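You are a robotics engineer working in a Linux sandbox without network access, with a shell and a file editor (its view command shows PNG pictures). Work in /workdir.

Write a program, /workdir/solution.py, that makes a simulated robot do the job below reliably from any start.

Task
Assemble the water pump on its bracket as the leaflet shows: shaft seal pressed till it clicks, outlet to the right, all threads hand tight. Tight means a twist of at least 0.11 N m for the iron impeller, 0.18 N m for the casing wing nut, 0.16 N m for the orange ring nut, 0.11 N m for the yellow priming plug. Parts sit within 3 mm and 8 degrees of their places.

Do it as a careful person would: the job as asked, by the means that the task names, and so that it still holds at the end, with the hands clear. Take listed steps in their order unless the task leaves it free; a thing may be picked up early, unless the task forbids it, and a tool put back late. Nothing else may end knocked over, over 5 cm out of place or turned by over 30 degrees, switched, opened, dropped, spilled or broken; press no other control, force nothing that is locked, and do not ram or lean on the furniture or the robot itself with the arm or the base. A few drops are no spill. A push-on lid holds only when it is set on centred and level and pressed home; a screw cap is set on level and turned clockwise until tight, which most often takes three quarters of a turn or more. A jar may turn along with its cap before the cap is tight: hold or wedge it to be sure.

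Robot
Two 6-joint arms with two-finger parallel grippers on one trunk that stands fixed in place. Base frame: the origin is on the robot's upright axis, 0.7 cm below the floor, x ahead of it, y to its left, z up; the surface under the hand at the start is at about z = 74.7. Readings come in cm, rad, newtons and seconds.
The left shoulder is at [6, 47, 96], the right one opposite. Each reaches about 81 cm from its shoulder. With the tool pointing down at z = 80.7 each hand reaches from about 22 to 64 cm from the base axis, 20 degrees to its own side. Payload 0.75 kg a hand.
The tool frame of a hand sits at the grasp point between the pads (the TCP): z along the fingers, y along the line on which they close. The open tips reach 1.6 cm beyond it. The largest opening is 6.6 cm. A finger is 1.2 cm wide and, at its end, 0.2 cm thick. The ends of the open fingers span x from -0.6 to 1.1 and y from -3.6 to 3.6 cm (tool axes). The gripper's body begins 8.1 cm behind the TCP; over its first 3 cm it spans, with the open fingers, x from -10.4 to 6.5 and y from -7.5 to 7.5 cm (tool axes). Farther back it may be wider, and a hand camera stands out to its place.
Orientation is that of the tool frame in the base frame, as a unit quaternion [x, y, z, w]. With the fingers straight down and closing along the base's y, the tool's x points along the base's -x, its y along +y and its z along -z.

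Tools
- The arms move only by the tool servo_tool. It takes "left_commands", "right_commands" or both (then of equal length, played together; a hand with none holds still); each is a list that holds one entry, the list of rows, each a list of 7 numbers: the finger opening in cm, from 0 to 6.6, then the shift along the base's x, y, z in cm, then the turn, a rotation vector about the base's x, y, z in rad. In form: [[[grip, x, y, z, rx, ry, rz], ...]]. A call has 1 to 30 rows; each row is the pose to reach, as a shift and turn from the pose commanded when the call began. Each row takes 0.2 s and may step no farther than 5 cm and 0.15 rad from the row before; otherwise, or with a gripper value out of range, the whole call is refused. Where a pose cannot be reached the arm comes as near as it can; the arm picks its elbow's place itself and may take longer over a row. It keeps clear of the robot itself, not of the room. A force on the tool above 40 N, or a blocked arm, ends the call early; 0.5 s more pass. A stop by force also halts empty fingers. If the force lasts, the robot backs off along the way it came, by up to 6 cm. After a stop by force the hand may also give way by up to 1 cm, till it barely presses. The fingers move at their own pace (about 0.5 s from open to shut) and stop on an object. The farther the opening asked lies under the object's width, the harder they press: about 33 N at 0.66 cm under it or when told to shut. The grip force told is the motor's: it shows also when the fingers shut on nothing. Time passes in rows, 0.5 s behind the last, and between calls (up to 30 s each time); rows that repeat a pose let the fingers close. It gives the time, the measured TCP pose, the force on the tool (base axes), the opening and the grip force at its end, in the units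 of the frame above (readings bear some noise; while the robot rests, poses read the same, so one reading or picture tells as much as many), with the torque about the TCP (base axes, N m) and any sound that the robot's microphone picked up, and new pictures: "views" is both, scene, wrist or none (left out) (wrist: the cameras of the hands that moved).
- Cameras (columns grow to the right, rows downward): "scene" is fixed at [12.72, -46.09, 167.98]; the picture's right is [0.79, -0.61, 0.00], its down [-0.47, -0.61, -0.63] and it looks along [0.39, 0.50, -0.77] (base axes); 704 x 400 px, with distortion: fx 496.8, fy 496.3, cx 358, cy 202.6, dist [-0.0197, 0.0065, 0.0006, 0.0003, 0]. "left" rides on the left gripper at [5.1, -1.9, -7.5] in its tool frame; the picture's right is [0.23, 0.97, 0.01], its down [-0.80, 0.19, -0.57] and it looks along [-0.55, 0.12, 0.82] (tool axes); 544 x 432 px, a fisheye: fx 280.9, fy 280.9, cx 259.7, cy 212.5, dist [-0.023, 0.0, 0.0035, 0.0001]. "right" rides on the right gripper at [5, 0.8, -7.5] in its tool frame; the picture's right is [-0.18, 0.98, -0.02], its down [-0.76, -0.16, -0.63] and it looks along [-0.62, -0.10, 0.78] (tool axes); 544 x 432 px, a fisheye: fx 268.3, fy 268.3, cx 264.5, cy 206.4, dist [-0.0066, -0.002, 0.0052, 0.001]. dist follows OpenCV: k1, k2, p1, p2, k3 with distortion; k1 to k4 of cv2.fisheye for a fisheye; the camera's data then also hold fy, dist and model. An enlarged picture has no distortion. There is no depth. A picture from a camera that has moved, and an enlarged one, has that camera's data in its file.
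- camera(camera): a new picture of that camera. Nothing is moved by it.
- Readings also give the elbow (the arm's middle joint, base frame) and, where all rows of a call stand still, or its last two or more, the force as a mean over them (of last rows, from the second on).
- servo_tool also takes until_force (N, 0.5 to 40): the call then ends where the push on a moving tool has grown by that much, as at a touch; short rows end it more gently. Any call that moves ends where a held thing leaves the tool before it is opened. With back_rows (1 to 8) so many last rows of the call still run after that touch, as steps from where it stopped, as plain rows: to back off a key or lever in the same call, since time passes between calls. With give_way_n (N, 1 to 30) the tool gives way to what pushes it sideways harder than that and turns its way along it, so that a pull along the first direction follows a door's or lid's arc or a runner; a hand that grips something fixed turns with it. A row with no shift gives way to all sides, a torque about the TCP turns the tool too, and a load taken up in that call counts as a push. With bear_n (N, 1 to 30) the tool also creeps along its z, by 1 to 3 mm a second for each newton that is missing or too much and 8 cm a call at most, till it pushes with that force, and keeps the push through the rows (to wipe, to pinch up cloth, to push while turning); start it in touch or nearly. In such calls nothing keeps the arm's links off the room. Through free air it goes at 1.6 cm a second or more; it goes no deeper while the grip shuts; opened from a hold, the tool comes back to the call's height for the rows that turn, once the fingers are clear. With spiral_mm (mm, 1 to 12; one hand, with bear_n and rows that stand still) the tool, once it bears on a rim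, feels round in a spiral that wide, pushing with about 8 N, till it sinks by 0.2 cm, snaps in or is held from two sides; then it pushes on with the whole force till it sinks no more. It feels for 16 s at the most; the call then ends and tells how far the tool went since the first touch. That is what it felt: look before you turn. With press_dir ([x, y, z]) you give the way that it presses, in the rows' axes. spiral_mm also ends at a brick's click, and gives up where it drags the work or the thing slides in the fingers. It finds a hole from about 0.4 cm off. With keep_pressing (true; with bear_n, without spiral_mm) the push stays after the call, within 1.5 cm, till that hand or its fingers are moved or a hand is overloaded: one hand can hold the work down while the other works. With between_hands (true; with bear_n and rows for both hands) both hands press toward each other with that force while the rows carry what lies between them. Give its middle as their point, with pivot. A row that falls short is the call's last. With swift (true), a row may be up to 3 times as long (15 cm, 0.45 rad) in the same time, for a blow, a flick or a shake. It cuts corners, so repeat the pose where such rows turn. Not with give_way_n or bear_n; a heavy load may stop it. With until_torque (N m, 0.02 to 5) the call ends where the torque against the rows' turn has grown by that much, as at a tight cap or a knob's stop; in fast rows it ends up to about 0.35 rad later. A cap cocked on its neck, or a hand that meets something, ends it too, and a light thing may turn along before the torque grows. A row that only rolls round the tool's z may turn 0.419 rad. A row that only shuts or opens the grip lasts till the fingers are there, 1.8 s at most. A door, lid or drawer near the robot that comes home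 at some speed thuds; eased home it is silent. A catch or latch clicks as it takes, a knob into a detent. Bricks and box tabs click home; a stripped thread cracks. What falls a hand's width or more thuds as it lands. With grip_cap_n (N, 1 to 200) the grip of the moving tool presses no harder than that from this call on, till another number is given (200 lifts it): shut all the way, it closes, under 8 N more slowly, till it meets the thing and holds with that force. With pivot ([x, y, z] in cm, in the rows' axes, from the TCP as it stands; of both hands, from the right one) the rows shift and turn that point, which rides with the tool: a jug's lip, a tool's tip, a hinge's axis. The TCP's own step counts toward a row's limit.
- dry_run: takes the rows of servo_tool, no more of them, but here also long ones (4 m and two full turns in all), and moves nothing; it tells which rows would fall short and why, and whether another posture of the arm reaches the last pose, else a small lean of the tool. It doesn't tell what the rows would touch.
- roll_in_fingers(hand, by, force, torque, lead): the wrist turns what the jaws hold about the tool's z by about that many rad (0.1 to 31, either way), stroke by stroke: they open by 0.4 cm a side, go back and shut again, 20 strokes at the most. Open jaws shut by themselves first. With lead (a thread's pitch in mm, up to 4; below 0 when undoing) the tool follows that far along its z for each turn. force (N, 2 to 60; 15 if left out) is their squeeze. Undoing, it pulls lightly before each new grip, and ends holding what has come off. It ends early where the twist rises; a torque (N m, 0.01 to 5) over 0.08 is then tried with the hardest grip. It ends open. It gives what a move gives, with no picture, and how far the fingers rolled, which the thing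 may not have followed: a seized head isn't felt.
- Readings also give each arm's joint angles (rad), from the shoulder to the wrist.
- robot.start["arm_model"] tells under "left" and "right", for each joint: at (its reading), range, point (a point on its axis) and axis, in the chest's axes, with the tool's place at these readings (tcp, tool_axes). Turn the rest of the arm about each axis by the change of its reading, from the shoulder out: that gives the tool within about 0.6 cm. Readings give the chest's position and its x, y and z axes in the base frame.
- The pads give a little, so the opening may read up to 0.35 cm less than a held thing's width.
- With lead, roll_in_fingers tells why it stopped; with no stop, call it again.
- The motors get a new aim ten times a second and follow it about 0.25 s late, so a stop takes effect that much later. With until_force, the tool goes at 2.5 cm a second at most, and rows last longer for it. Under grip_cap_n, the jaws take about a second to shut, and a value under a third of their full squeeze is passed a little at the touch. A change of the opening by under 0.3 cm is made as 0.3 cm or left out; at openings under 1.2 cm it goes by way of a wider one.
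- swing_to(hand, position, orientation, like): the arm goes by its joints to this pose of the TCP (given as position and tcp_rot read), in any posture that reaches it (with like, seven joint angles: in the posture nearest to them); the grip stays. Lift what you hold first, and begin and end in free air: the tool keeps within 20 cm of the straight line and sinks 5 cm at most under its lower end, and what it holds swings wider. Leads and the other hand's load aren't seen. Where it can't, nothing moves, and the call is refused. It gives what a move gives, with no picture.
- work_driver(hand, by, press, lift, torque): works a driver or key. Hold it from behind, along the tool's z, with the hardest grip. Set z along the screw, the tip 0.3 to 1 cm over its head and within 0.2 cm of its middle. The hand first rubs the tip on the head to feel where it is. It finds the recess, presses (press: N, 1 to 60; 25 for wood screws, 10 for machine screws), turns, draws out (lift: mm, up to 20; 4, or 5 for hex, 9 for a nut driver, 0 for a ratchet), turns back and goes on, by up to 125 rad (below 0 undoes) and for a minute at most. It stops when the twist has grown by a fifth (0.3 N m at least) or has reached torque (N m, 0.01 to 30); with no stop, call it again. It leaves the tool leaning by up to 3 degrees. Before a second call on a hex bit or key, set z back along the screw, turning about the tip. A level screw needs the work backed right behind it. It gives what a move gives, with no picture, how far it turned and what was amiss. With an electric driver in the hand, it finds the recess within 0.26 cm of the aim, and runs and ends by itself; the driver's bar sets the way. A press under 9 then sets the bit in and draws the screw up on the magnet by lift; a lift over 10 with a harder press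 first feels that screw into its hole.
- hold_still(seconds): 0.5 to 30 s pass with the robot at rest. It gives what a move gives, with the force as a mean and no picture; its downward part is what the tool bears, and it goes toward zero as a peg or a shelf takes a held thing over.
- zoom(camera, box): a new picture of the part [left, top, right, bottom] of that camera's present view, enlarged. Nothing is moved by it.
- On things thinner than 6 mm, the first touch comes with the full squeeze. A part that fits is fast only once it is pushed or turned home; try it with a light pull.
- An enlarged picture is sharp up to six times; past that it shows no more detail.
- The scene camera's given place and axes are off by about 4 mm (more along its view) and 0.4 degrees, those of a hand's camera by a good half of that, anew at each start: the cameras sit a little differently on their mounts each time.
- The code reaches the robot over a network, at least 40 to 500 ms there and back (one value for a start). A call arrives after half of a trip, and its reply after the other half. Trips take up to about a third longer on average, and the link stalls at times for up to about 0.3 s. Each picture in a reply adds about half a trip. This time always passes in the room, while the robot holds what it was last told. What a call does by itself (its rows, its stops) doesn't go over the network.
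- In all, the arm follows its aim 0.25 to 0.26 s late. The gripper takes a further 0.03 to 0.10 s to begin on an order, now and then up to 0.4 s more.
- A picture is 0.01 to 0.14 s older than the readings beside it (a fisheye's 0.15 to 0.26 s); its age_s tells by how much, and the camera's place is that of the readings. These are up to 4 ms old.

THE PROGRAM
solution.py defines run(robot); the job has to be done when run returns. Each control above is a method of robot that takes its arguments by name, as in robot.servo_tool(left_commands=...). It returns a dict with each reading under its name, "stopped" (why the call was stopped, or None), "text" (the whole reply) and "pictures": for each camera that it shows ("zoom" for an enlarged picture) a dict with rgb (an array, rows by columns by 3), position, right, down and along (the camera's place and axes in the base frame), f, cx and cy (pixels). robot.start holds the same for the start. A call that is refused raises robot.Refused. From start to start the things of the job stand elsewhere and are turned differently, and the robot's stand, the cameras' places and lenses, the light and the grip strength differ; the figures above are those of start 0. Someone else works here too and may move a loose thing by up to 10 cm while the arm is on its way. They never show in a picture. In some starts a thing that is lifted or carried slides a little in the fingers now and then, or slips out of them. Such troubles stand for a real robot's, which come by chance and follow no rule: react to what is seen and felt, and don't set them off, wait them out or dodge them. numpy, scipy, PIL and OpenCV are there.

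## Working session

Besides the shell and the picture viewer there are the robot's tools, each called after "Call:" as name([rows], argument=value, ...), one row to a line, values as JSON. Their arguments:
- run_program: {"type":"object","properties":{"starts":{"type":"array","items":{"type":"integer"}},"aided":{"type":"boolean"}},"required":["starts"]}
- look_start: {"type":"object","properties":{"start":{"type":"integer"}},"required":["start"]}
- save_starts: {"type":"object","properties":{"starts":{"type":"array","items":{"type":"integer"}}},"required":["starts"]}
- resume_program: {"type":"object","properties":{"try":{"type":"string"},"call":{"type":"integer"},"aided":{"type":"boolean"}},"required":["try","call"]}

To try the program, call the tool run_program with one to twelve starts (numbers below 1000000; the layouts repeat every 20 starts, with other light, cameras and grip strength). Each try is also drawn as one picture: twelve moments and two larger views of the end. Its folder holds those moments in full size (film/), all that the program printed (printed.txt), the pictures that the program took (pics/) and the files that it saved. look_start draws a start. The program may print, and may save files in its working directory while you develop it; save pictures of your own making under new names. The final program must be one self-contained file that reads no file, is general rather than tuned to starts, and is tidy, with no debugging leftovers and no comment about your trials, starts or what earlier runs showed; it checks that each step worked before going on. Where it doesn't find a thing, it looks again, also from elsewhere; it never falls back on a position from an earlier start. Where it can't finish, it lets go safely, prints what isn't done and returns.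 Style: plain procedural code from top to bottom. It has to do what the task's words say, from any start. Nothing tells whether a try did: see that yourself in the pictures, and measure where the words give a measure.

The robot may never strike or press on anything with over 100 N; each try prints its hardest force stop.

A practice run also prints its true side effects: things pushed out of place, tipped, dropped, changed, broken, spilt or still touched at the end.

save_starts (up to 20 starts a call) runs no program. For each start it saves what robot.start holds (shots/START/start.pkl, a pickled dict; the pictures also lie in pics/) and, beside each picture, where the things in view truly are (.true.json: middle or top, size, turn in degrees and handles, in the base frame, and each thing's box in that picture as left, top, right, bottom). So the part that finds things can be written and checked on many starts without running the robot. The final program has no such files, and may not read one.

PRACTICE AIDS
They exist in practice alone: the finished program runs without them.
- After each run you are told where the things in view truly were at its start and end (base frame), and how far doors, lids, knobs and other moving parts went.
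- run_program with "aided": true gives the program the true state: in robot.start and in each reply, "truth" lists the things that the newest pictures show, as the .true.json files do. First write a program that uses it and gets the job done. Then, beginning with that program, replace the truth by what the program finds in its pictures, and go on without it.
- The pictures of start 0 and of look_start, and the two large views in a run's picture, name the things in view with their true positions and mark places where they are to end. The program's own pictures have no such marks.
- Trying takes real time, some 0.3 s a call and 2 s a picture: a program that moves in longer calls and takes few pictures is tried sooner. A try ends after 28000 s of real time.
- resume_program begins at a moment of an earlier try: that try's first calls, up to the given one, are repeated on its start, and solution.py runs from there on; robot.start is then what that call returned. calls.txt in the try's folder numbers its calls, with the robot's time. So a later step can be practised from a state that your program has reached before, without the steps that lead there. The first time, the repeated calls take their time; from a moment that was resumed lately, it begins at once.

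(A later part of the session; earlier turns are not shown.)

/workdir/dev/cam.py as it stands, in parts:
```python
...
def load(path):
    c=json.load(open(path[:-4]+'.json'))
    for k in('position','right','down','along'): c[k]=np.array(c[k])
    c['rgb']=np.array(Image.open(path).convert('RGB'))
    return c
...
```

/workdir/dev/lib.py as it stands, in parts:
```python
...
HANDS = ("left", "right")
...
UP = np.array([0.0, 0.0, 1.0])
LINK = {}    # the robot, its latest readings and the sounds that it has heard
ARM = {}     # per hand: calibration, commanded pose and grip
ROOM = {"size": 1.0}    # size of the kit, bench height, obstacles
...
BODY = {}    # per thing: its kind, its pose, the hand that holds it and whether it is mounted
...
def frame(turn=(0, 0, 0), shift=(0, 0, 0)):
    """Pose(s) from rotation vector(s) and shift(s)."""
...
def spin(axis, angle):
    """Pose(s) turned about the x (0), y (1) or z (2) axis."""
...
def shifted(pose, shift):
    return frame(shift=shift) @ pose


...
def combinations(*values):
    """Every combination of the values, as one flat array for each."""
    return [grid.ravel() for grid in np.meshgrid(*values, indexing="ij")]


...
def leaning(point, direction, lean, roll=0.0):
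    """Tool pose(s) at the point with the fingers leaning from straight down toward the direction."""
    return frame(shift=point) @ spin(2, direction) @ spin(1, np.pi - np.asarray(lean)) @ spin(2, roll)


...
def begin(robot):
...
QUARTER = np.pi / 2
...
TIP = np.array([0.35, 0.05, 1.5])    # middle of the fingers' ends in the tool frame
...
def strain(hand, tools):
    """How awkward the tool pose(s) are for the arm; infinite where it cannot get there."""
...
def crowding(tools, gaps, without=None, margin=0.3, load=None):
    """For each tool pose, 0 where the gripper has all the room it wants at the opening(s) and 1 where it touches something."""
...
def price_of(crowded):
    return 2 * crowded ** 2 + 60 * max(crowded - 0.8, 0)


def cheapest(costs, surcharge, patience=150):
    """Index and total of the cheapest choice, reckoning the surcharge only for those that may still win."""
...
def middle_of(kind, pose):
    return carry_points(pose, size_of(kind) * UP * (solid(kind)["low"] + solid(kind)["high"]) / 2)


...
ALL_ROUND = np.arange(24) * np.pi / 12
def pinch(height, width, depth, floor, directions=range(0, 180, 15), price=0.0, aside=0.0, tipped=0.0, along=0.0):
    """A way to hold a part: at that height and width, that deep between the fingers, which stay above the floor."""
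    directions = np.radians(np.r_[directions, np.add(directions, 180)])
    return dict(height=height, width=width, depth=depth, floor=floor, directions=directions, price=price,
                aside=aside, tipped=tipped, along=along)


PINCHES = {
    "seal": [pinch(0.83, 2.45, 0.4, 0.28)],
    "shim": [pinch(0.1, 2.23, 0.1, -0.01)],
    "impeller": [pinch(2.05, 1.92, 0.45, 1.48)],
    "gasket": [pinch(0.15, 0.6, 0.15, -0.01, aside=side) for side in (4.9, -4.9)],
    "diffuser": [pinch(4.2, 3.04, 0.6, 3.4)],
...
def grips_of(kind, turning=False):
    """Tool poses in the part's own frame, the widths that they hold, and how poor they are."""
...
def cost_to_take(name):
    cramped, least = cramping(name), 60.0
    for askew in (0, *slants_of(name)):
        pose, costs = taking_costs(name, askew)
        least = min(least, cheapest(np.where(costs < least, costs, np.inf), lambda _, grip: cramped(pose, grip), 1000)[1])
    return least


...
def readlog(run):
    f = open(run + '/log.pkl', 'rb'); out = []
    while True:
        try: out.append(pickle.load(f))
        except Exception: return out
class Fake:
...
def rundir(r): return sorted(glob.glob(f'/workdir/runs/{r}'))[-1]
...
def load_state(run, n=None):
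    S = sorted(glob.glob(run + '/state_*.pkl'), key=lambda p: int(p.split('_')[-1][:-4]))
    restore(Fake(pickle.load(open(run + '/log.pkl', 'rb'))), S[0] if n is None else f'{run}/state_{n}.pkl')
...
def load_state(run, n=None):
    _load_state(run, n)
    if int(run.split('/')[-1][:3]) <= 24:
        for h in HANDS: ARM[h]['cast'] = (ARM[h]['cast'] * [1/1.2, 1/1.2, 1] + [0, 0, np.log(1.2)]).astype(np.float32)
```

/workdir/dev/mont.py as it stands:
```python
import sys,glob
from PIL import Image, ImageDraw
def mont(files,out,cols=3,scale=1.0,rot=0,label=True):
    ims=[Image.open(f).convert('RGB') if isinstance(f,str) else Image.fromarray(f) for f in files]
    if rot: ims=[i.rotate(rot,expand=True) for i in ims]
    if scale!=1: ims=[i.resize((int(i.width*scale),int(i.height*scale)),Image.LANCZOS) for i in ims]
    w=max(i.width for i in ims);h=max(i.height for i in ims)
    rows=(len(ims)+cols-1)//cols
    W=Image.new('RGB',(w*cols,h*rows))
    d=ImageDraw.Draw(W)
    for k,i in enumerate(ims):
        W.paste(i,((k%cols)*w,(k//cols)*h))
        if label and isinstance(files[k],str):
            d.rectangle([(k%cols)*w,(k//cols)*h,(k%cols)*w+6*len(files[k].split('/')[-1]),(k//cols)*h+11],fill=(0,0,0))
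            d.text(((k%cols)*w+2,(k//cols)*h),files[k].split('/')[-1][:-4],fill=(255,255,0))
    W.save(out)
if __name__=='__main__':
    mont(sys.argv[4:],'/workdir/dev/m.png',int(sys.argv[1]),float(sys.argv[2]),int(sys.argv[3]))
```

```bash
cd /workdir/runs && python3 - <<'E'
import glob,re
for run in sorted(glob.glob('02[89]_*')+glob.glob('03*')):
    try: L=open(run+'/out.txt').read().split('\n')
    except: continue
    st=''
    for i,l in enumerate(L):
        if 'STATE' in l: st=l; plan=''
        if 'plan plug' in l: plan+=' | '+l.split('plan plug')[1].replace('array','').replace('np.float64','')
        if 'STATE plug' in st and '] gap' in l:
            print(run[:3],run[9:],L[i-1].split('] ',1)[1][:40],'|',l.split('] ')[1],'|',L[i+1].split('] ',1)[1][:52], plan[:50])
E
```

```text
028 243 at grip [-1.01  0.28  0.4 ] 3.40 | gap 0.35 0.48 33.50 | watch [ 1.  -6.3  1.3  0.8 -0.5  2.2] 0.16 -0.04  |  0.00 ('right', True, ([33., 57.]), (0.5)) 4.26
028 246 at grip [0.09 0.22 0.71] 4.50 | gap 0.36 0.50 33.10 | watch [ 1.4 -0.1  0.4  0.1 -0.3 -0. ] 0.11 -0.05  |  0.00 ('right', True, ([21., 69.]), (0.5)) 6.92
028 248 at grip [0.3  0.03 0.73] 4.10 | gap 0.38 0.50 33.20 | watch [1.3 0.1 0.3 0.6 0.1 0.8] 0.20 -0.04  |  0.00 ('right', True, ([39., 52.]), (0.5)) 4.87
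028 251 at grip [ 1.11 -1.09  1.56] -3.20 | gap 0.37 0.51 27.10 | way out [ 0.46  0.2  -0.  ] 
028 251 at grip [-0.03 -0.23 -0.96] 8.70 | gap 0.40 0.77 27.00 | watch [-1.7 -8.3 -0.4  0.8  0.1  2.4] 0.14 -0.07  |  0.00 ('left', True, ([27., 63.]), (0.8)) 7.51 
028 251 at grip [-0.46  0.32 -0.83] 8.30 | gap 0.40 0.51 27.10 | !! stopped in row 8 (left hand): the force on the to  |  0.00 ('left', True, ([37., 17.]), (0.5)) 4.01 
028 252 at grip [-0.01  0.32  0.59] 4.80 | gap 0.35 0.49 33.00 | watch [-0.8  0.3 -0.9  0.9 -0.3 -0.2] 0.20 -0.01  |  0.00 ('left', True, ([44., 46.]), (0.5)) 4.98 
028 254 at grip [-0.96  0.42  1.63] 3.50 | gap 2.86 2.93 32.80 | way out [-0.35 -0.35 -0.  ] 
028 254 at grip [ 0.38 -0.36  1.24] 4.40 | gap 0.37 0.51 33.20 | watch [-2.7 -3.8  0.7  4.1  0.6 -1.3] 0.25 -0.01  |  0.00 ('left', False, ([20., 20.]), (0.5)) 9.86
028 254 at grip [ 0.03 -0.06  0.31] 5.00 | gap 0.37 0.51 32.90 | watch [ 1.9  0.1  1.9  0.6  0.1 -0.2] 0.18 -0.04  |  0.00 ('right', True, ([38., 52.]), (0.5)) 3.91
028 255 at grip [ 0.05 -0.03  0.26] 5.70 | gap 0.34 0.48 31.30 | watch [ 1.1 -0.3  1.2  0.7  0.7  1. ] 0.17 -0.05  |  0.00 ('right', True, ([39., 52.]), (0.5)) 5.47
028 255 at grip [-1.03  0.37  0.16] 6.10 | gap 0.34 0.48 30.90 | watch [ 0.8  0.3  1.   1.3 -0.6  0.1] 0.15 -0.04  |  0.00 ('right', True, ([33., 34.]), (0.5)) 2.26
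028 256 at grip [-0.67 -0.56 -1.82] 8.30 | gap 2.11 2.15 28.90 | watch [ 2.1 -2.1 -0.4 -1.7 -1.2  0.5] 0.16 0.03  |  0.00 ('right', True, ([ 2., 63.]), (2.2)) 8.14
028 258 at grip [-1.2  -1.99  0.5 ] 3.20 | gap 0.38 0.50 29.50 | watch [ 1.1 -6.6 -0.2  1.5  2.2  0.9] 0.23 -0.05  |  0.00 ('right', False, ([9., 9.]), (0.5)) 10.03
028 258 at grip [-0.73 -0.57  0.7 ] 5.80 | gap 0.38 0.50 29.10 | watch [ 1.1 -7.   1.7  1.   1.7  2.2] 0.22 -0.05  |  0.00 ('right', True, ([38., 52.]), (0.5)) 4.33
028 259 at grip [1.47 0.42 0.88] 4.30 | gap 0.37 0.50 33.10 | watch [ 2.2 -1.7  0.1  0.4 -0.7  0.4] 0.23 -0.05  |  0.00 ('right', False, ([5., 5.]), (0.5)) 8.51 
028 259 at grip [ 0.21 -0.21  1.09] 4.40 | gap 0.37 0.50 32.70 | watch [ 1.8 -8.7  1.4  0.1  0.2  2.7] 0.19 -0.04  |  0.00 ('right', True, ([39., 52.]), (0.5)) 4.06
029 260 at grip [-0.97  0.35  0.12] 8.20 | gap 2.02 2.70 33.40 | watch [ 1.7 -1.4 -2.2 -3.   1.6  0.1] 0.23 -0.05  |  0.00 None inf checks 110 |  0.25 None inf chec
029 260 at grip [1.06 1.33 2.12] 3.20 | gap 0.35 0.49 32.90 | watch [ 1.6 -5.1  1.2  1.3  1.1  1.7] 0.09 -0.01  |  0.00 ('right', True, ([21., 69.]), (0.5)) 6.46
029 262 at grip [-0.31  0.12  0.77] 3.00 | gap 2.76 2.82 33.30 | watch [ 0.2 -2.   0.1  0.   0.1 -0.3] 0.17 -0.00  |  0.00 ('right', False, ([31., 31.]), (2.8)) 15.
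029 262 at grip [1.54 0.38 2.3 ] 4.90 | gap 0.36 0.49 33.30 | watch [ 1.  -1.8 -3.8 -1.1  2.5 -0.5] 0.06 -0.03  |  0.00 ('right', True, ([50., 40.]), (0.5)) 6.85
029 264 at grip [-1.09  0.89 -4.15] 15.90 | gap 0.38 0.77 33.10 | way out [-0.87 -0.49 -0.  ]  |  0.00 ('right', True, ([40., 52.]), (0.8)) 10.4
029 265 at grip [1.35 0.58 0.19] 4.20 | gap 0.35 0.48 33.00 | watch [ 2.3 -7.6  1.2  1.8 -1.7  3.3] 0.19 -0.02  |  0.00 ('right', True, ([38., 52.]), (0.5)) 4.54
029 267 at grip [1.57 0.67 1.93] 4.70 | gap 2.68 3.04 33.20 | way out [-0.41 -0.28 -0.  ] 
029 267 at grip [-1.28  0.2  -1.66] 8.70 | gap 0.35 0.72 32.90 | watch [ 3.8 -0.3  3.2  0.9  0.6 -0.4] 0.15 0.02  |  0.00 ('left', True, ([39., 52.]), (0.7)) 8.24 
029 268 at grip [-0.17  0.73  1.89] 0.20 | gap 2.05 2.26 32.90 | watch [ 0.7 -0.5  0.7 -0.2 -1.3 -0.6] 0.16 -0.06  |  0.00 ('right', True, ([50., 40.]), (2.3)) 19.5
029 269 at grip [-0.47 -0.07  0.04] 8.00 | gap 0.35 0.48 32.90 | watch [0.3 0.  0.3 0.5 0.8 0.5] 0.16 -0.04  |  0.00 ('right', True, ([44., 46.]), (0.5)) 4.06
029 277 at grip [-2.1  -0.2  -2.69] -0.10 | gap 2.81 3.08 30.00 | watch [ 2.4 -2.5 -2.  -1.9  0.3  0.7] 0.14 0.03 
029 277 at grip [-0.43 -0.36  0.67] 4.80 | gap 0.35 0.48 30.00 | watch [1.6 0.  1.7 0.2 0.6 0.2] 0.17 -0.04  |  0.00 ('right', True, ([38., 52.]), (0.5)) 4.73
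035 281 at grip [-0.14 -0.22 -1.48] 9.90 | gap 2.11 2.17 28.80 | watch [ 2.8 -0.7 -0.4  0.2 -1.8 -0.5] 0.21 -0.01  |  0.00 ('right', False, ([1., 1.]), (2.2)) 18.16
035 281 at grip [-0.51 -0.04 -1.11] 8.10 | gap 2.11 2.17 29.50 | watch [ 3.8 -0.6 -0.9  1.1 -1.7 -0.5] 0.23 -0.02  |  0.00 ('right', False, ([3., 3.]), (2.2)) 37.47
035 281 at grip [0.46 0.31 1.31] 3.10 | gap 2.11 2.24 28.80 | watch [-0.7  0.1  0.5 -0.1  0.2 -0.5] 0.22 -0.04  |  0.00 ('right', False, ([1., 1.]), (2.2)) 37.83
035 281 at grip [-0.1  -1.38  1.84] 2.20 | gap 2.11 2.24 28.90 | watch [ 0.1  1.2  0.   0.6 -1.  -0.2] 0.15 -0.03  |  0.00 ('left', False, ([12., 12.]), (2.2)) 37.9
035 281 at grip [ 0.59  0.08 -4.02] 9.80 | gap 2.11 2.17 29.20 | watch [-1.  -0.5 -0.1 -0.2  0.2 -0.2] 0.22 -0.03  |  0.00 ('right', False, ([1., 1.]), (2.2)) 19.38
035 281 at grip [ 1.11 -0.15  0.43] 4.00 | gap 2.11 2.24 29.10 | watch [-0.1  2.1  0.3  0.4  0.3 -0.3] 0.15 -0.01  |  0.00 ('right', False, ([13., 13.]), (2.2)) 38.
035 281 at grip [ 0.11 -1.59  1.43] 4.60 | gap 2.11 2.24 29.10 | watch [-0.3 -0.4 -0.7  0.5  2.5  0. ] 0.23 -0.04  |  0.00 ('left', False, ([34., 34.]), (2.2)) 40.2
035 281 at grip [-0.66 -0.24  0.96] 3.50 | gap 2.11 2.24 29.00 | watch [ 1.7  0.1 -1.6 -0.4 -0.1 -0.4] 0.29 -0.00  |  0.00 ('left', False, ([12., 12.]), (2.2)) 40.1
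035 281 at grip [-1.07  0.54  0.84] 4.60 | gap 2.11 2.24 28.80 | watch [ 0.1 -0.4 -1.  -0.1  0.1 -0.4] 0.22 -0.05  |  0.00 ('right', False, ([35., 35.]), (2.2)) 39.
035 281 at grip [-0.22  0.95  1.36] 2.30 | gap 2.11 2.24 29.00 | watch [ 0.6  0.1 -0.3 -0.2 -0.5 -0.4] 0.24 -0.02  |  0.00 ('right', False, ([2., 2.]), (2.2)) 38.44
035 283 at grip [1.42 0.   1.45] 4.70 | gap 0.35 0.48 27.40 | watch [0.7 0.2 0.5 0.5 0.6 0.3] 0.15 -0.05  |  0.00 ('right', True, ([33., 57.]), (0.5)) 4.18
035 286 at grip [0.35 0.05 0.18] 4.10 | gap 0.36 0.50 33.40 | watch [ 0.2  0.5  0.7 -0.1  0.   0.1] 0.15 -0.05  |  0.00 ('right', True, ([21., 69.]), (0.5)) 6.76
035 286 at grip [-0.94 -0.27  0.35] 4.60 | gap 0.36 0.50 33.10 | watch [ 0.4  1.3  0.9 -0.8 -0.7  1.4] 0.17 -0.06  |  0.00 ('right', True, ([28., 29.]), (0.5)) 2.33
035 286 at grip [ 0.03 -0.02  0.13] 5.00 | gap 0.36 0.50 33.10 | watch [ 0.4  0.8  0.1 -0.4  0.2  0.6] 0.12 -0.06  |  0.00 ('right', True, ([29., 29.]), (0.5)) 2.70
035 288 at grip [-0.3   1.    0.48] 5.40 | gap 0.37 0.50 32.40 | watch [ 1.3  0.   1.2  0.7  0.2 -0.3] 0.18 -0.04  |  0.00 ('right', True, ([38., 52.]), (0.5)) 4.98
035 290 at grip [0.68 0.8  0.17] 3.70 | gap 0.34 0.48 32.80 | watch [ 2.  -0.3 -0.  -0.5  0.7  0.1] 0.21 -0.06 
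035 290 at grip [1.68 1.77 2.52] 5.80 | gap 0.34 0.72 33.30 | watch [-1.5 -0.5 -0.6  0.9  0.1 -0.3] 0.19 -0.05  |  0.00 ('right', True, ([24., 57.]), (0.7)) 6.18
035 291 at grip [ 0.26 -0.52  0.27] -5.00 | gap 0.36 0.51 32.70 | way out [ 0.46  0.2  -0.  ] 
035 291 at grip [1.42 1.41 1.29] 6.10 | gap 0.39 0.51 33.00 | watch [ 2.   0.9  1.1  1.8 -1.3  0.5] 0.18 -0.05  |  0.00 ('right', True, ([40., 40.]), (0.5)) 3.57
035 293 at grip [-0.12 -0.31  1.01] 3.30 | gap 0.36 0.50 32.50 | watch [ 4.3 -3.6 -0.1 -0.7  1.   0.3] 0.23 -0.03  |  0.00 ('right', False, ([9., 9.]), (0.5)) 9.30 
035 293 at grip [ 0.2  -0.09  0.06] 9.80 | gap 0.36 0.50 33.20 | watch [ 1.  -6.8  1.8  1.5  2.4  1.6] 0.19 -0.06  |  0.00 ('right', True, ([39., 52.]), (0.5)) 4.58
035 295 at grip [-0.52 -0.39  0.57] 2.40 | gap 0.35 0.48 28.30 | watch [ 2.1 -8.8  1.1  0.7  0.2  2.5] 0.17 -0.03  |  0.00 ('right', True, ([39., 52.]), (0.5)) 5.35
035 297 at grip [ -3.11  -2.53 -14.27] 13.80 | gap 0.00 3.08 19.80 | SETBACK the fingers have missed the plug   |  0.00 ('left', False, ([50., 50.]), (3.1)) 47.8
035 298 at grip [0.65 1.29 1.32] 3.50 | gap 0.36 0.50 33.40 | watch [ 3.4 -3.1 -0.4  1.4 -0.5 -0.4] 0.26 -0.04  |  0.00 ('right', False, ([10., 10.]), (0.5)) 9.7
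035 298 at grip [-1.11  0.4   0.6 ] 4.20 | gap 0.36 0.50 33.10 | watch [ 1.9 -7.2  2.1  0.5  1.   1.6] 0.18 -0.04  |  0.00 ('right', True, ([39., 52.]), (0.5)) 4.38
036 300 at grip [-0.01  1.41  1.12] 3.40 | gap 1.99 2.70 33.20 | watch [-0.2 -0.7 -1.3  0.1 -1.  -0.3] 0.24 -0.08  |  0.00 None inf checks 241 |  0.25 ('right', Fal
036 300 at grip [-1.31  0.43 -1.88] 10.00 | gap 0.35 0.73 32.70 | watch [-1.1 -0.  -1.2  1.1 -0.7 -0.1] 0.15 -0.09  |  0.00 ('left', True, ([39., 52.]), (0.7)) 8.64 
036 302 at grip [ 0.57 -0.59  1.84] 2.90 | gap 2.76 2.81 32.90 | watch [-0.3 -2.5  0.  -0.3  1.1 -0.3] 0.17 -0.01  |  0.00 ('right', False, ([33., 33.]), (2.8)) 14.
036 302 at grip [0.06 0.42 0.15] 3.70 | gap 0.36 0.49 33.60 | watch [ 1.2 -8.2 -0.   0.9  0.4  2.2] 0.21 -0.05  |  0.00 ('right', True, ([39., 52.]), (0.5)) 4.74
036 304 at grip [1.14 1.47 1.31] 4.00 | gap 0.38 0.77 33.30 | way out [-0.44 -0.23 -0.  ]  |  0.00 ('right', True, ([33., 57.]), (0.8)) 8.15
036 305 at grip [ 0.42 -0.3  -0.38] 8.70 | gap 0.36 0.48 32.70 | watch [ 1.4 -0.   1.5  0.5  0.8  0.2] 0.14 -0.02  |  0.00 ('right', True, ([39., 52.]), (0.5)) 4.56
036 307 at grip [0.51 0.58 1.3 ] 4.10 | gap 1.80 3.14 32.70 | way out [-0.82 -0.57 -0.  ]  |  0.00 ('right', False, ([24., 24.]), (3.1)) 17.
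036 307 at grip [ 0.1   0.76 -0.53] 9.30 | gap 0.35 0.48 33.00 | watch [ 0.3 -8.6 -0.6  1.1 -1.5  2.5] 0.20 0.00  |  0.00 ('left', True, ([38., 52.]), (0.5)) 5.50 
036 309 at grip [ 0.1   0.54 -0.71] 12.10 | gap 0.36 0.48 29.90 | watch [ 0.8 -8.6  1.6  1.1  2.   2.1] 0.17 -0.04  |  0.00 ('right', True, ([44., 46.]), (0.5)) 4.08
036 312 at grip [0.67 0.02 0.89] 5.00 | gap 0.35 0.49 33.10 | watch [-0.3  0.1 -1.4  0.7 -0.6  0. ] 0.21 -0.01  |  0.00 ('left', True, ([44., 46.]), (0.5)) 6.01 
036 314 at grip [-1.28  0.44 -7.57] 20.30 | gap 2.84 2.93 33.20 | way out [-0.36 -0.35 -0.  ] 
036 314 at grip [ 0.81 -0.86  2.02] 3.80 | gap 0.40 0.51 33.00 | watch [-0.6 -0.3 -0.6  2.6  0.2  0.3] -0.01 0.00  |  0.00 ('left', False, ([19., 19.]), (0.5)) 10.2
036 314 at grip [-0.17 -0.1   1.16] 4.80 | gap 0.40 0.51 32.40 | watch [-0.5 -0.  -0.6  0.   0.8  1.1] 0.14 -0.05  |  0.00 ('right', True, ([40., 23.]), (0.5)) 1.67
036 316 at grip [2.39 1.45 1.12] 3.30 | gap 2.07 2.22 33.40 | watch [ 0.5  3.5  0.1 -0.1 -1.4  2.4] 0.14 -0.05  |  0.00 ('right', False, ([12., 57.]), (2.2)) 8.3
036 316 at grip [0.31 1.22 0.4 ] 4.80 | gap 0.36 0.49 33.50 | watch [ 2.7 -0.2  1.6 -0.9 -1.8  0.8] 0.10 -0.04  |  0.00 ('right', True, ([11., 11.]), (0.5)) 0.60
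036 317 at grip [ -1.53  -2.26 -11.07] 7.70 | gap 0.00 3.18 25.40 | SETBACK the fingers have missed the plug   |  0.00 ('left', False, ([52., 44.]), (3.2)) 26.4
037 337 at grip [-2.7  -2.62 -2.46] 7.60 | gap 0.00 3.18 19.80 | SETBACK the fingers have missed the plug  
037 357 at grip [-4.53 -4.28 -8.45] 17.70 | gap 1.64 3.08 33.00 | watch [ 8.2  6.1 -9.7 -7.4 -2.8  2.2] -0.00 -0.00 
037 397 at grip [-1.39 -2.44 -2.72] 8.30 | gap 0.00 3.18 24.00 | SETBACK the fingers have missed the plug  
```

```bash
cd /workdir/dev && cat > t.py <<'E'
from lib import *
for run in sorted(glob.glob('/workdir/runs/03[67]_*')+glob.glob('/workdir/runs/029_start277')):
    begin(Fake(pickle.load(open(run+'/log.pkl','rb'))))
    print(run[-12:], ARM['left']['mount'][:3,3], ARM['left']['mount'][:3,2], ARM['right']['mount'][:3,3], ARM['right']['mount'][:3,2])
E
python3 t.py; ls ../runs/037_start357/film; cat src/14_solids.py
```

```text
029_start277 [ 4.61 -1.34 -7.07] [-0.57  0.13  0.81] [ 5.06  1.7  -6.91] [-0.53 -0.09  0.84]
036_start300 [ 4.88 -1.87 -7.18] [-0.54  0.09  0.84] [ 4.41  1.33 -7.05] [-0.63 -0.12  0.76]
036_start302 [ 5.14 -1.92 -7.39] [-0.52  0.07  0.85] [ 4.97  1.21 -7.56] [-0.63 -0.17  0.76]
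036_start304 [ 5.18 -1.04 -7.47] [-0.63  0.11  0.77] [ 5.15  1.27 -7.  ] [-0.52 -0.08  0.85]
036_start305 [ 4.62 -1.9  -7.2 ] [-0.52  0.19  0.83] [ 5.23  1.34 -7.3 ] [-0.63 -0.19  0.75]
036_start307 [ 5.18 -1.68 -7.23] [-0.55  0.2   0.81] [ 5.09  1.01 -7.29] [-0.59 -0.21  0.78]
036_start309 [ 5.16 -0.84 -7.03] [-0.61  0.11  0.78] [ 5.05  1.17 -7.24] [-0.53 -0.18  0.83]
036_start312 [ 4.99 -1.1  -7.28] [-0.59  0.11  0.8 ] [ 5.32  0.77 -7.01] [-0.54 -0.19  0.82]
036_start314 [ 5.26 -2.07 -7.66] [-0.64  0.17  0.75] [ 5.19  1.18 -7.5 ] [-0.6  -0.14  0.79]
036_start316 [ 5.05 -1.06 -7.11] [-0.59  0.15  0.79] [ 4.76  0.74 -7.01] [-0.61 -0.13  0.78]
036_start317 [ 5.45 -1.72 -7.59] [-0.6   0.22  0.77] [ 5.26  0.93 -7.55] [-0.6  -0.19  0.78]
037_start327 [ 4.96 -0.81 -7.56] [-0.58  0.22  0.78] [ 4.87  0.68 -7.37] [-0.6  -0.14  0.79]
037_start337 [ 4.83 -1.18 -7.31] [-0.52  0.15  0.84] [ 5.65  1.16 -7.5 ] [-0.53 -0.09  0.84]
037_start347 [ 5.44 -0.89 -7.16] [-0.53  0.11  0.84] [ 5.04  1.76 -7.39] [-0.61 -0.09  0.79]
037_start357 [ 4.94 -0.81 -7.25] [-0.61  0.11  0.78] [ 5.46  1.81 -7.56] [-0.59 -0.14  0.8 ]
037_start377 [ 4.8  -1.89 -7.57] [-0.52  0.12  0.84] [ 5.04  0.86 -7.25] [-0.65 -0.15  0.75]
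037_start397 [ 5.53 -1.99 -7.56] [-0.61  0.16  0.78] [ 5.17  1.27 -6.96] [-0.54 -0.11  0.83]
00_0s.png
01_26s.png
02_55s.png
03_78s.png
04_100s.png
05_127s.png
06_166s.png
07_210s.png
08_293s.png
09_362s.png
10_458s.png
11_553s.png


# ---------------------------------------------------------------- solids

def lathe(outline, at=(0, 0, 0), turn=(0, 0, 0)):
    """A solid of revolution; the outline runs anticlockwise as radius, height, radius, height ..."""
    return dict(outline=np.reshape(outline, (-1, 2)).astype(float), half=0, pose=frame(turn, at))


def prism(outline, half, at=(0, 0, 0), turn=(0, 0, 0)):
    """An outline in x and z, drawn out by half to either side along y."""
    return dict(lathe(outline, at, turn), half=half)


def loft(*sections):
    """The convex solid through rectangles given as z, least x, greatest x, least y, greatest y."""
    corners = np.array([[(x0, y0, z), (x1, y0, z), (x1, y1, z), (x0, y1, z)] for z, x0, x1, y0, y1 in sections], float)
    return dict(corners=corners, pose=np.eye(4))


def around(angles, *pieces):
    return [dict(piece, pose=spin(2, angle) @ piece["pose"]) for angle in angles for piece in pieces]


def piece_distance(piece, points):
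    local = carry_points(inv(piece["pose"]), points).astype(np.float32)
    if "corners" in piece:
        planes = ConvexHull(piece["corners"].reshape(-1, 3)).equations.astype(np.float32)
        return reduce(np.maximum, (local @ plane[:3] + plane[3] for plane in planes))
    x, z = local[:, 0] if piece["half"] else np.hypot(local[:, 0], local[:, 1]), local[:, 2]
    nearest, inside = np.full(len(x), 1e4, np.float32), np.zeros(len(x), bool)
    for (x0, z0), (x1, z1) in zip(piece["outline"].tolist(), np.roll(piece["outline"], -1, 0).tolist()):
        dx, dz, u, v = x1 - x0, z1 - z0, x - x0, z - z0
        inside ^= ((z0 > z) != (z1 > z)) & ((v * dx - u * dz) * dz > 0)
        if piece["half"] or x0 or x1:
            share = np.clip((u * dx + v * dz) / (dx * dx + dz * dz), 0, 1)
            nearest = np.minimum(nearest, (u - share * dx) ** 2 + (v - share * dz) ** 2)
    distance = np.where(inside, -np.sqrt(nearest), np.sqrt(nearest))
    return np.maximum(distance, abs(local[:, 1]) - piece["half"]) if piece["half"] else distance


def piece_edges(piece, eye):
    """Middles and spans of short bits of the piece's creases, and of its contour as seen from the eye."""
    curves = np.zeros((2, 0, 3))
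    if "corners" in piece:
        corners = piece["corners"]
        ends = np.vstack([corners[:1], corners[:-1]]), np.vstack([np.roll(corners[:1], 1, 1), corners[1:]])
    else:
        corner, following = piece["outline"], np.roll(piece["outline"], -1, 0)
        normal = unit((following - corner)[:, ::-1] * [1, -1])
        sharp = corner[np.sum(normal * np.roll(normal, 1, 0), 1) < 0.9]
        if piece["half"]:
            ends = [np.vstack([np.insert(points, 1, side * piece["half"], 1) for points, side in run])
                    for run in ([(corner, 1), (corner, -1), (sharp, 1)], [(following, 1), (following, -1), (sharp, -1)])]
        else:
            def revolved(points, angles):
                return np.stack(np.broadcast_arrays(points[:, :1] * np.cos(angles), points[:, :1] * np.sin(angles),
                                                    points[:, 1:]), -1).reshape(-1, 3)

            x, y, z = carry_points(inv(piece["pose"]), eye)
            convex = normal[:, 0] > 0.1
            cosine = np.sum(normal * (corner - [0, z]), 1)[convex] / (normal[convex, 0] * np.hypot(x, y) + 1e-9)
            angles = np.arctan2(y, x) + np.arccos(np.clip(cosine, -1, 1))[:, None] * [1, -1]
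            last = np.where(abs(cosine[:, None]) < 1, following[convex], corner[convex])
            ends = revolved(corner[convex], angles), revolved(last, angles)
            angles = np.arange(120) * np.pi / 60
            curves = revolved(sharp, angles), revolved(sharp * [np.pi / 60, 0], angles + np.pi / 2)
    start, span = ends[0].reshape(-1, 1, 3), (ends[1] - ends[0]).reshape(-1, 1, 3) / 24
    points = np.vstack([curves[0], (start + span * np.arange(0.5, 24)[:, None]).reshape(-1, 3)])
    return carry_points(piece["pose"], points), np.vstack([curves[1], np.repeat(span[:, 0], 24, 0)]) @ piece["pose"][:3, :3].T


@cache
def solid(kind):
    """The kind's signed distance on a grid, its bounds, and points on its skin."""
    points = np.vstack([piece_edges(piece, 30 * UP)[0] for piece in SHAPES[kind]])
    low, high = points.min(0), points.max(0)
    cell = (np.prod(high - low + 0.5) / 1.5e5) ** (1 / 3)
    axes = [np.arange(a - 3 * cell, b + 4 * cell, cell) for a, b in zip(low, high)]
    nodes = np.column_stack(combinations(*axes))
    grid = reduce(np.minimum, (piece_distance(piece, nodes) for piece in SHAPES[kind]))
    skin = nodes[abs(grid) < cell / 2]
    skin = skin[np.argsort(-norm(skin - (low + high) / 2, axis=1))]
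    skin = skin[np.unique(np.round(skin / max(0.25, 3 * cell)), axis=0, return_index=True)[1]]
    return dict(grid=grid.reshape([len(axis) for axis in axes]), origin=low - 3 * cell, cell=cell, low=low, high=high, skin=skin)


def size_of(kind):
    return 1.0 if kind in ("finger", "gripper") else ROOM["size"]


def distance_to(kind, pose, points):
    """Signed distance of the points from a solid at the pose(s)."""
    shape, size = solid(kind), size_of(kind)
    index = (carry_points(inv(pose), points) / size - shape["origin"]) / shape["cell"]
    inner = np.clip(index, 0, np.array(shape["grid"].shape) - 1)
    near = ndimage.map_coordinates(shape["grid"], inner.reshape(-1, 3).T, order=1).reshape(inner.shape[:-1])
    return size * np.copysign(np.hypot(near, norm(index - inner, axis=-1) * shape["cell"]), near)


def skin_of(kind, pose):
    return carry_points(pose, solid(kind)["skin"] * size_of(kind))


def gripper_solids(tool, gap):
    tip, finger = tool @ frame(shift=TIP), frame(shift=[0, gap / 2, 0])
    return [("finger", tip @ finger), ("finger", tip @ np.diag([1.0, -1, 1, 1]) @ finger), ("gripper", tool)]


def in_sight(points, eye, solids):
    """Which of the points no solid hides from the eye; right before the eye a near miss counts as a hit."""
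    seen = np.ones(len(points), bool)
    rays = unit(eye - points)
    for kind, pose in solids:
        shape, far = solid(kind), norm(eye - points, axis=1) - (2.5 if kind == "gripper" else 1.0)
        offset = carry_points(pose, (shape["low"] + shape["high"]) / 2) - points
        ahead = np.sum(offset * rays, 1)
        chord = np.sqrt(np.maximum(norm(shape["high"] - shape["low"]) ** 2 / 3.6 - np.sum(offset ** 2, 1) + ahead ** 2, 0))
        along, end = np.maximum(ahead - chord, shape["cell"]), np.minimum(ahead + chord, far)
        for _ in range(30):
            live = np.flatnonzero(seen & (along < end))
            if not len(live):
                break
            distance = distance_to(kind, pose, points[live] + along[live, None] * rays[live])
            seen[live] = distance > np.where(along > far - 2.5, 0.25, -0.2 * shape["cell"])[live]
            along[live] += np.maximum(distance, 0.7 * shape["cell"] + 0.03 * along[live])
    return seen


def standing(without=None):
    """The known solids that no hand holds."""
    return [(body["kind"], body["pose"]) for name, body in BODY.items() if name != without and not body["hand"]]


def assembly(without=None):
    return [(body["kind"], body["pose"]) for name, body in BODY.items() if name != without and body["mounted"]]


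def load_of(hand):
    return next((body for body in BODY.values() if body["hand"] == hand), None)
```

```bash
cd /workdir/dev && python3 t_blk.py 037:357 235 plug 253 255 256 257 258 262 263; python3 t_blk.py 037:337 243 plug 265 271 274 281 284; python3 t_blk.py 037:397 232 plug 250 254 256
```

```text
253 left [62.19  1.02 78.19] crowd [0.73] [7.1, -4.8, 2.1] [0.1, 0.23, -0.02]
    bracket 0.44 [ 4.9  -3.05 -8.03] [52.88  3.07 80.82] | rev 0.15 [ 5.01 -3.11 -6.99] [53.37  2.5  80.09]
    plug 0.41 [0.83 2.09 1.5 ] [63.35  2.12 76.  ] | rev 0.35 [0.89 1.61 1.77] [63.26  1.58 75.93]
    obst 8.16 [-0.08  2.3   1.5 ] [64.09  2.21 76.59] bench 1.3686646311571309
255 left [62.43  1.05 77.92] crowd [0.76] [5.4, -2.6, 5.1] [0.22, 0.46, -0.14]
    bracket 0.38 [ 4.9  -3.05 -8.03] [53.02  3.02 80.25] | rev 0.12 [ 5.25 -3.08 -7.02] [53.37  2.5  79.38]
    plug 0.52 [0.83 2.09 1.5 ] [63.64  2.12 75.75] | rev 0.41 [1.09 1.55 1.84] [63.43  1.5  75.52]
    obst 7.87 [-0.08  2.3   1.5 ] [64.35  2.23 76.35] bench 1.1070913278518333
256 left [62.47  1.17 77.78] crowd [0.79] [10.2, -7.9, 4.5] [0.32, 0.93, 0.08]
    bracket 0.35 [ 4.9  -3.05 -8.03] [53.03  2.98 80.13] | rev 0.08 [ 5.19 -3.08 -7.12] [53.37  2.5  79.38]
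    plug 0.6 [0.83 2.09 1.5 ] [63.63  2.21 75.57] | rev 0.46 [1.09 1.43 1.67] [63.29  1.57 75.5 ]
    obst 7.82 [-0.19  2.29  1.4 ] [64.37  2.38 76.3 ] bench 0.9258135147731252
257 left [62.52  1.17 77.84] crowd [0.79] [16.7, -9.8, 5.3] [0.26, 1.42, 0.19]
    bracket 0.37 [ 4.9  -3.05 -8.03] [53.08  3.   80.13] | rev 0.12 [ 5.22 -3.12 -7.14] [53.37  2.5  79.38]
    plug 0.63 [0.83 2.09 1.5 ] [63.71  2.21 75.65] | rev 0.47 [1.09 1.42 1.78] [63.43  1.5  75.52]
    obst 7.76 [-0.19  2.29  1.4 ] [64.44  2.38 76.38] bench 1.0037799970904473
258 left [62.55  1.29 77.81] crowd [0.81] [18.7, -11.3, 4.5] [0.18, 1.4, 0.53]
    bracket 0.55 [ 4.9  -3.05 -8.03] [53.11  3.18 80.08] | rev 0.31 [ 5.19 -3.31 -7.1 ] [53.37  2.5  79.38]
    plug 0.68 [ 0.83 -1.99  1.5 ] [62.05 -1.13 76.91] | rev 0.47 [ 1.23 -1.54  1.96] [62.24 -0.96 76.2 ]
    obst 7.69 [-0.08  2.3   1.5 ] [64.47  2.47 76.25] bench 0.9997026798995279
262 left [62.63  1.4  77.95] crowd [0.81] [9.2, 0.5, 15.9] [-0.08, 1.93, -0.69]
    bracket 0.74 [ 4.9  -3.05 -8.03] [53.18  3.37 80.08] | rev 0.49 [ 2.39 -4.97 -9.91] [52.9   2.55 83.65]
    plug 0.67 [ 0.83 -1.99  1.5 ] [62.13 -1.02 77.05] | rev 0.53 [ 1.2  -1.58  2.23] [62.51 -1.03 76.22]
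    obst 7.59 [-0.08  2.3   1.5 ] [64.59  2.56 76.41] bench 1.1481918716280433
263 left [62.71  1.45 77.94] crowd [0.84] [7.7, 3.5, 18.7] [-0.26, 1.86, -0.46]
    bracket 0.67 [ 1.87 -5.78 -9.85] [52.96  1.8  84.17] | rev 0.45 [ 2.35 -5.01 -9.98] [52.9   2.55 83.65]
    plug 0.65 [ 0.83 -1.99  1.5 ] [62.22 -0.97 77.04] | rev 0.53 [ 1.24 -1.61  2.18] [62.53 -0.98 76.22]
    obst 7.5 [-0.08  2.3   1.5 ] [64.67  2.62 76.41] bench 1.1473269955721008
265 left [62.05  1.35 78.16] crowd [0.41] [6.7, -4.0, -0.8] [0.15, 0.14, -0.13]
    bracket 1.18 [ 4.9  -3.05 -8.03] [52.92  3.86 81.02] | rev 0.65 [ 5.15 -3.55 -6.43] [53.35  2.53 80.06]
    plug 0.51 [0.5  2.12 1.5 ] [63.38  2.21 76.05] | rev 0.42 [0.65 1.59 1.86] [63.23  1.58 75.94]
    obst 8.8 [-0.08  2.33  1.5 ] [63.9   2.36 76.37] bench 1.2342246480884285
271 left [62.25  1.53 77.38] crowd [0.94] [3.2, 0.7, 5.6] [0.05, 0.42, -0.26]
    bracket 0.46 [ 1.87 -5.78 -9.85] [52.86  2.53 84.06] | rev 0.26 [ 2.16 -5.55 -9.61] [52.88  2.59 83.62]
    plug 0.68 [ 0.83 -2.02  1.5 ] [61.65 -0.96 76.68] | rev 0.45 [ 0.87 -1.55  1.97] [62.09 -0.84 76.2 ]
    obst 8.53 [-0.08  2.33  1.5 ] [64.17  2.57 75.67] bench 0.49886484592325075
274 left [62.17  1.55 77.26] crowd [0.94] [7.6, 0.1, 4.9] [0.09, 0.95, -0.35]
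    bracket 0.46 [ 1.87 -5.78 -9.85] [52.87  2.58 84.07] | rev 0.27 [ 2.17 -5.59 -9.59] [52.88  2.59 83.62]
    plug 0.66 [ 0.83 -2.02  1.5 ] [61.58 -0.96 76.61] | rev 0.45 [ 0.77 -1.55  1.96] [62.09 -0.84 76.2 ]
    obst 8.63 [-0.19  2.32  1.4 ] [64.07  2.62 75.63] bench 0.34375381172804964
281 left [62.26  1.64 77.28] crowd [0.98] [11.0, 0.7, 4.2] [-0.09, 1.29, -0.58]
    bracket 0.42 [ 1.87 -5.78 -9.85] [52.88  2.74 83.97] | rev 0.21 [ 2.11 -5.76 -9.56] [52.88  2.59 83.62]
    plug 0.61 [ 0.83 -2.02  1.5 ] [61.65 -0.85 76.6 ] | rev 0.43 [ 0.81 -1.66  1.98] [62.09 -0.84 76.2 ]
    obst 8.54 [-0.19  2.32  1.4 ] [64.19  2.7  75.68] bench 0.3821792758011924
284 left [62.18  1.62 77.21] crowd [0.97] [13.6, 0.7, 3.8] [-0.07, 1.3, -0.46]
    bracket 0.45 [ 1.87 -5.78 -9.85] [52.87  2.76 83.99] | rev 0.21 [ 2.11 -5.76 -9.53] [52.88  2.59 83.62]
    plug 0.65 [ 0.83 -2.02  1.5 ] [61.58 -0.88 76.58] | rev 0.44 [ 0.75 -1.61  1.99] [62.09 -0.84 76.2 ]
    obst 8.63 [-0.19  2.32  1.4 ] [64.08  2.67 75.57] bench 0.2810089603807455
250 left [62.21  1.34 78.12] crowd [0.43] [6.8, -3.5, 0.0] [0.15, 0.14, -0.12]
    bracket 1.08 [ 4.9  -3.05 -8.03] [53.01  3.73 80.86] | rev 0.59 [ 5.15 -3.57 -6.62] [53.37  2.5  80.03]
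    plug 0.48 [0.79 2.14 1.5 ] [63.36  2.26 75.83] | rev 0.38 [0.79 1.6  1.81] [63.3   1.64 75.85]
    obst 2.57 [ 0.5  -2.04  1.5 ] [61.79 -1.17 77.66] bench 1.215863046224655
254 left [62.16  1.35 77.46] crowd [0.88] [2.0, -0.4, 5.2] [0.07, 0.35, -0.17]
    bracket 0.65 [ 1.87 -5.78 -9.85] [52.82  2.37 84.22] | rev 0.37 [ 2.27 -5.34 -9.54] [52.89  2.56 83.59]
    plug 0.49 [0.79 2.14 1.5 ] [63.35  2.25 75.17] | rev 0.41 [0.8  1.63 1.87] [63.34  1.62 75.16]
    obst 2.16 [ 0.16 -2.04  1.5 ] [62.04 -1.18 77.28] bench 0.557319225443706
256 left [62.24  1.38 77.43] crowd [0.89] [6.0, -1.1, 5.2] [0.05, 0.85, -0.25]
    bracket 0.57 [ 1.87 -5.78 -9.85] [52.87  2.38 84.15] | rev 0.35 [ 2.25 -5.4  -9.62] [52.89  2.56 83.59]
    plug 0.5 [0.83 2.14 1.5 ] [63.4   2.26 75.11] | rev 0.4 [0.83 1.57 1.81] [63.34  1.62 75.16]
    obst 2.1 [ 0.16 -2.04  1.5 ] [62.14 -1.15 77.26] bench 0.5185894935337529
```

View /workdir/runs/037_start357/film.png

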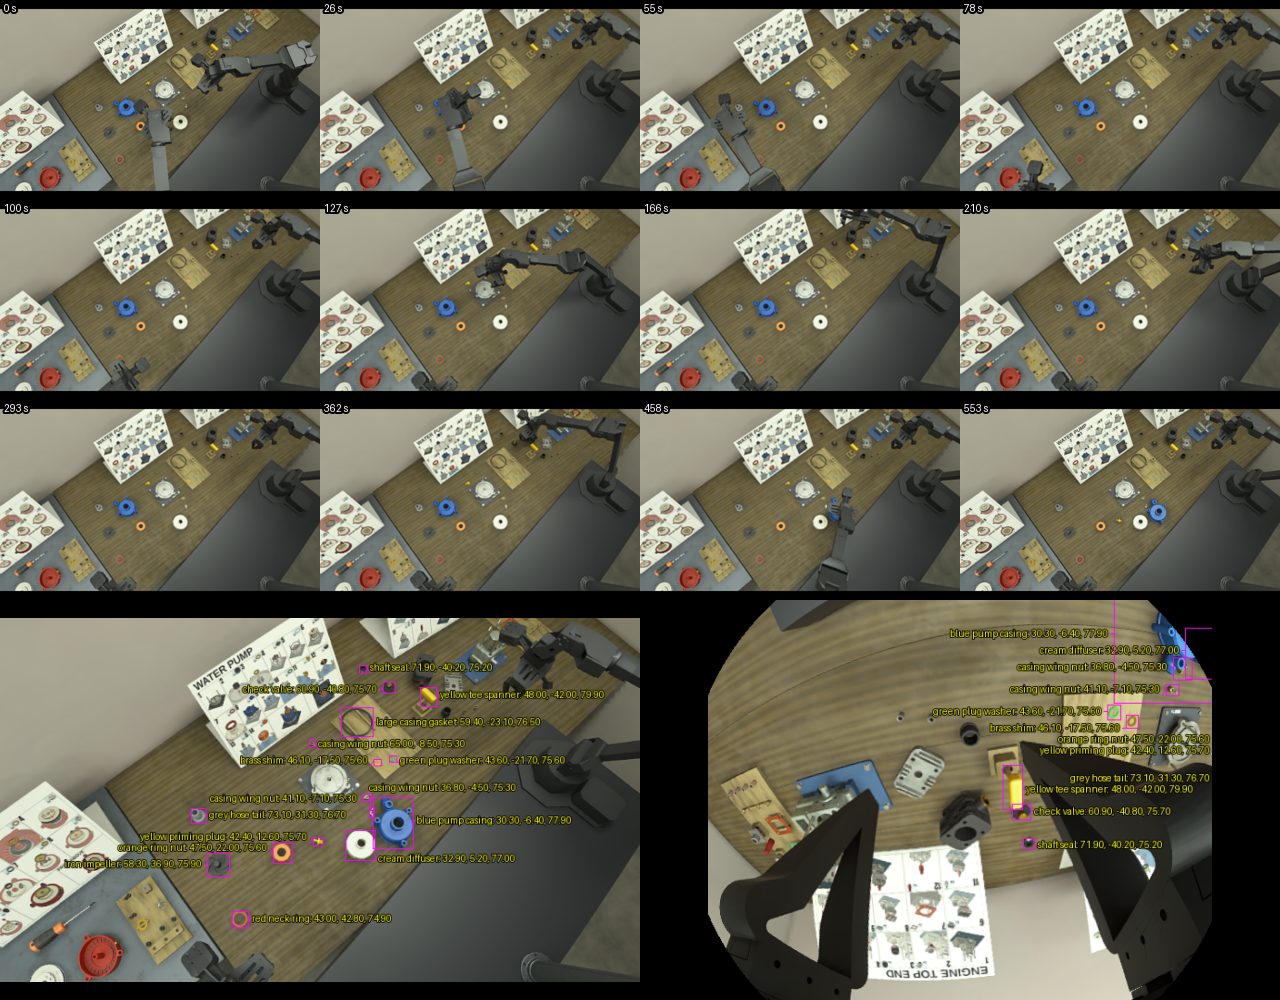

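```bash
cd /workdir/dev && cat > t.py <<'E'
from lib import *
run=rundir('037_start397'); load_state(run,232)
L=readlog(run); LINK['readings']=[r for n,nm,a,r in L[1:] if n<=232 and 'left_position' in r][-1]
b=BODY['plug']; P=b['pose']; m=middle_of('plug',P)
d,l,r=combinations(ALL_ROUND,np.arange(0,1.25,0.1),ALL_ROUND)
for a in range(0,360,30):
    u=spin(2,np.radians(a))[:3,0]
    for hand in HANDS:
        p=np.r_[m[:2],ROOM['bench']+0.8]
        T=leaning(p-2.2*u,d,l,r)@frame(shift=-TIP)
        c=np.maximum(strain(hand,T),strain(hand,shifted(T,6*u)))
        idx,tot=cheapest(c,lambda g: price_of(crowding(shifted(T[g],[0*u,1.5*UP,3*UP,2*u,4*u,6*u]),0,'plug').max()),1000)
        if tot<30: print(a,hand,round(c[idx],1),round(tot,1),T[idx][:3,2],T[idx][:3,1])
import lib
for spec in (((0,.3),(.33,.3),(-.33,.3)),((.2,.3),(-.2,.3)),((.33,.15),(-.33,.15)),((.33,0),(-.33,0)),((.25,0.1),(-.25,0.1))):
    PINCHES['plug'][6:]=[pinch(1.43, 2.85 + abs(angle), depth, -1, [0, 90], 3.0 + 5 * abs(angle), tipped=side * QUARTER + angle) for side in (1,-1) for angle,depth in spec]
    grips_of.cache_clear(); print(spec,cost_to_take('plug'))
E
python3 t.py
```

```text
((0, 0.3), (0.33, 0.3), (-0.33, 0.3)) 25.48135768229194
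((0.2, 0.3), (-0.2, 0.3)) 27.82603369081575
((0.33, 0.15), (-0.33, 0.15)) 29.478273914870876
((0.33, 0), (-0.33, 0)) 13.05108790328317
((0.25, 0.1), (-0.25, 0.1)) 33.36749524312248
```

```bash
cd /workdir/dev && cat > t.py <<'E'
from lib import *
run=rundir('037_start397'); load_state(run,232)
L=readlog(run); LINK['readings']=[r for n,nm,a,r in L[1:] if n<=232 and 'left_position' in r][-1]
b=BODY['plug']; P=b['pose']; m=middle_of('plug',P)
d,l,r=combinations(np.arange(-1.7,1.7,0.13),np.arange(0.6,1.25,0.07),ALL_ROUND)
for gap in (0,6.6):
  for a in range(0,360,30):
    u=spin(2,np.radians(a))[:3,0]
    for hand in HANDS:
      for side in (1,-1):
        p=np.r_[m[:2],ROOM['bench']+0.9]
        T=leaning(p-2.0*u,d,l,r)@frame(shift=-TIP-[0,side*gap/2,0])
        c=np.maximum(strain(hand,T),strain(hand,shifted(T,5*u)))
        idx,tot=cheapest(c,lambda g: price_of(crowding(shifted(T[g],[0*u,1.5*UP,3*UP,2*u,4*u,5*u]),gap,'plug').max()),1000)
        if tot<40: print(gap,side,a,hand,round(c[idx],1),round(tot,1),T[idx][:3,2],T[idx][:3,1])
E
time python3 t.py
```

```text
0 1 60 left 5.8 16.2 [ 0.49 -0.65 -0.58] [ 0.35 -0.46  0.81]
0 -1 60 left 5.8 16.2 [ 0.49 -0.65 -0.58] [ 0.35 -0.46  0.81]
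0 1 240 left 5.5 29.4 [ 0.52 -0.68 -0.52] [ 0.12  0.66 -0.74]
0 -1 240 left 5.5 29.4 [ 0.52 -0.68 -0.52] [ 0.12  0.66 -0.74]
6.6 1 30 left 6.9 36.5 [ 0.81 -0.48 -0.33] [-0.29  0.17 -0.94]
6.6 -1 30 left 7.4 34.5 [ 0.65 -0.65 -0.4 ] [ 0.28 -0.28  0.92]
6.6 1 60 left 6.3 20.3 [ 0.6  -0.61 -0.52] [-0.67 -0.03 -0.74]
6.6 -1 60 left 5.7 13.5 [ 0.56 -0.73 -0.4 ] [ 0.24 -0.32  0.92]
6.6 -1 90 left 9.2 29.9 [ 0.65 -0.65 -0.4 ] [ 0.46 -0.09  0.89]
6.6 1 210 left 6.4 39.8 [ 0.76 -0.45 -0.46] [-0.64 -0.44 -0.63]
6.6 -1 210 left 7.0 20.0 [ 0.56 -0.73 -0.4 ] [ 0.24 -0.32  0.92]
6.6 1 240 left 6.7 31.1 [ 0.6  -0.61 -0.52] [-0.54  0.18 -0.82]
6.6 -1 240 left 5.1 31.6 [ 0.46 -0.8  -0.4 ] [-0.03 -0.46  0.89]
real	0m30.847s
user	0m30.686s
sys	0m0.098s
```

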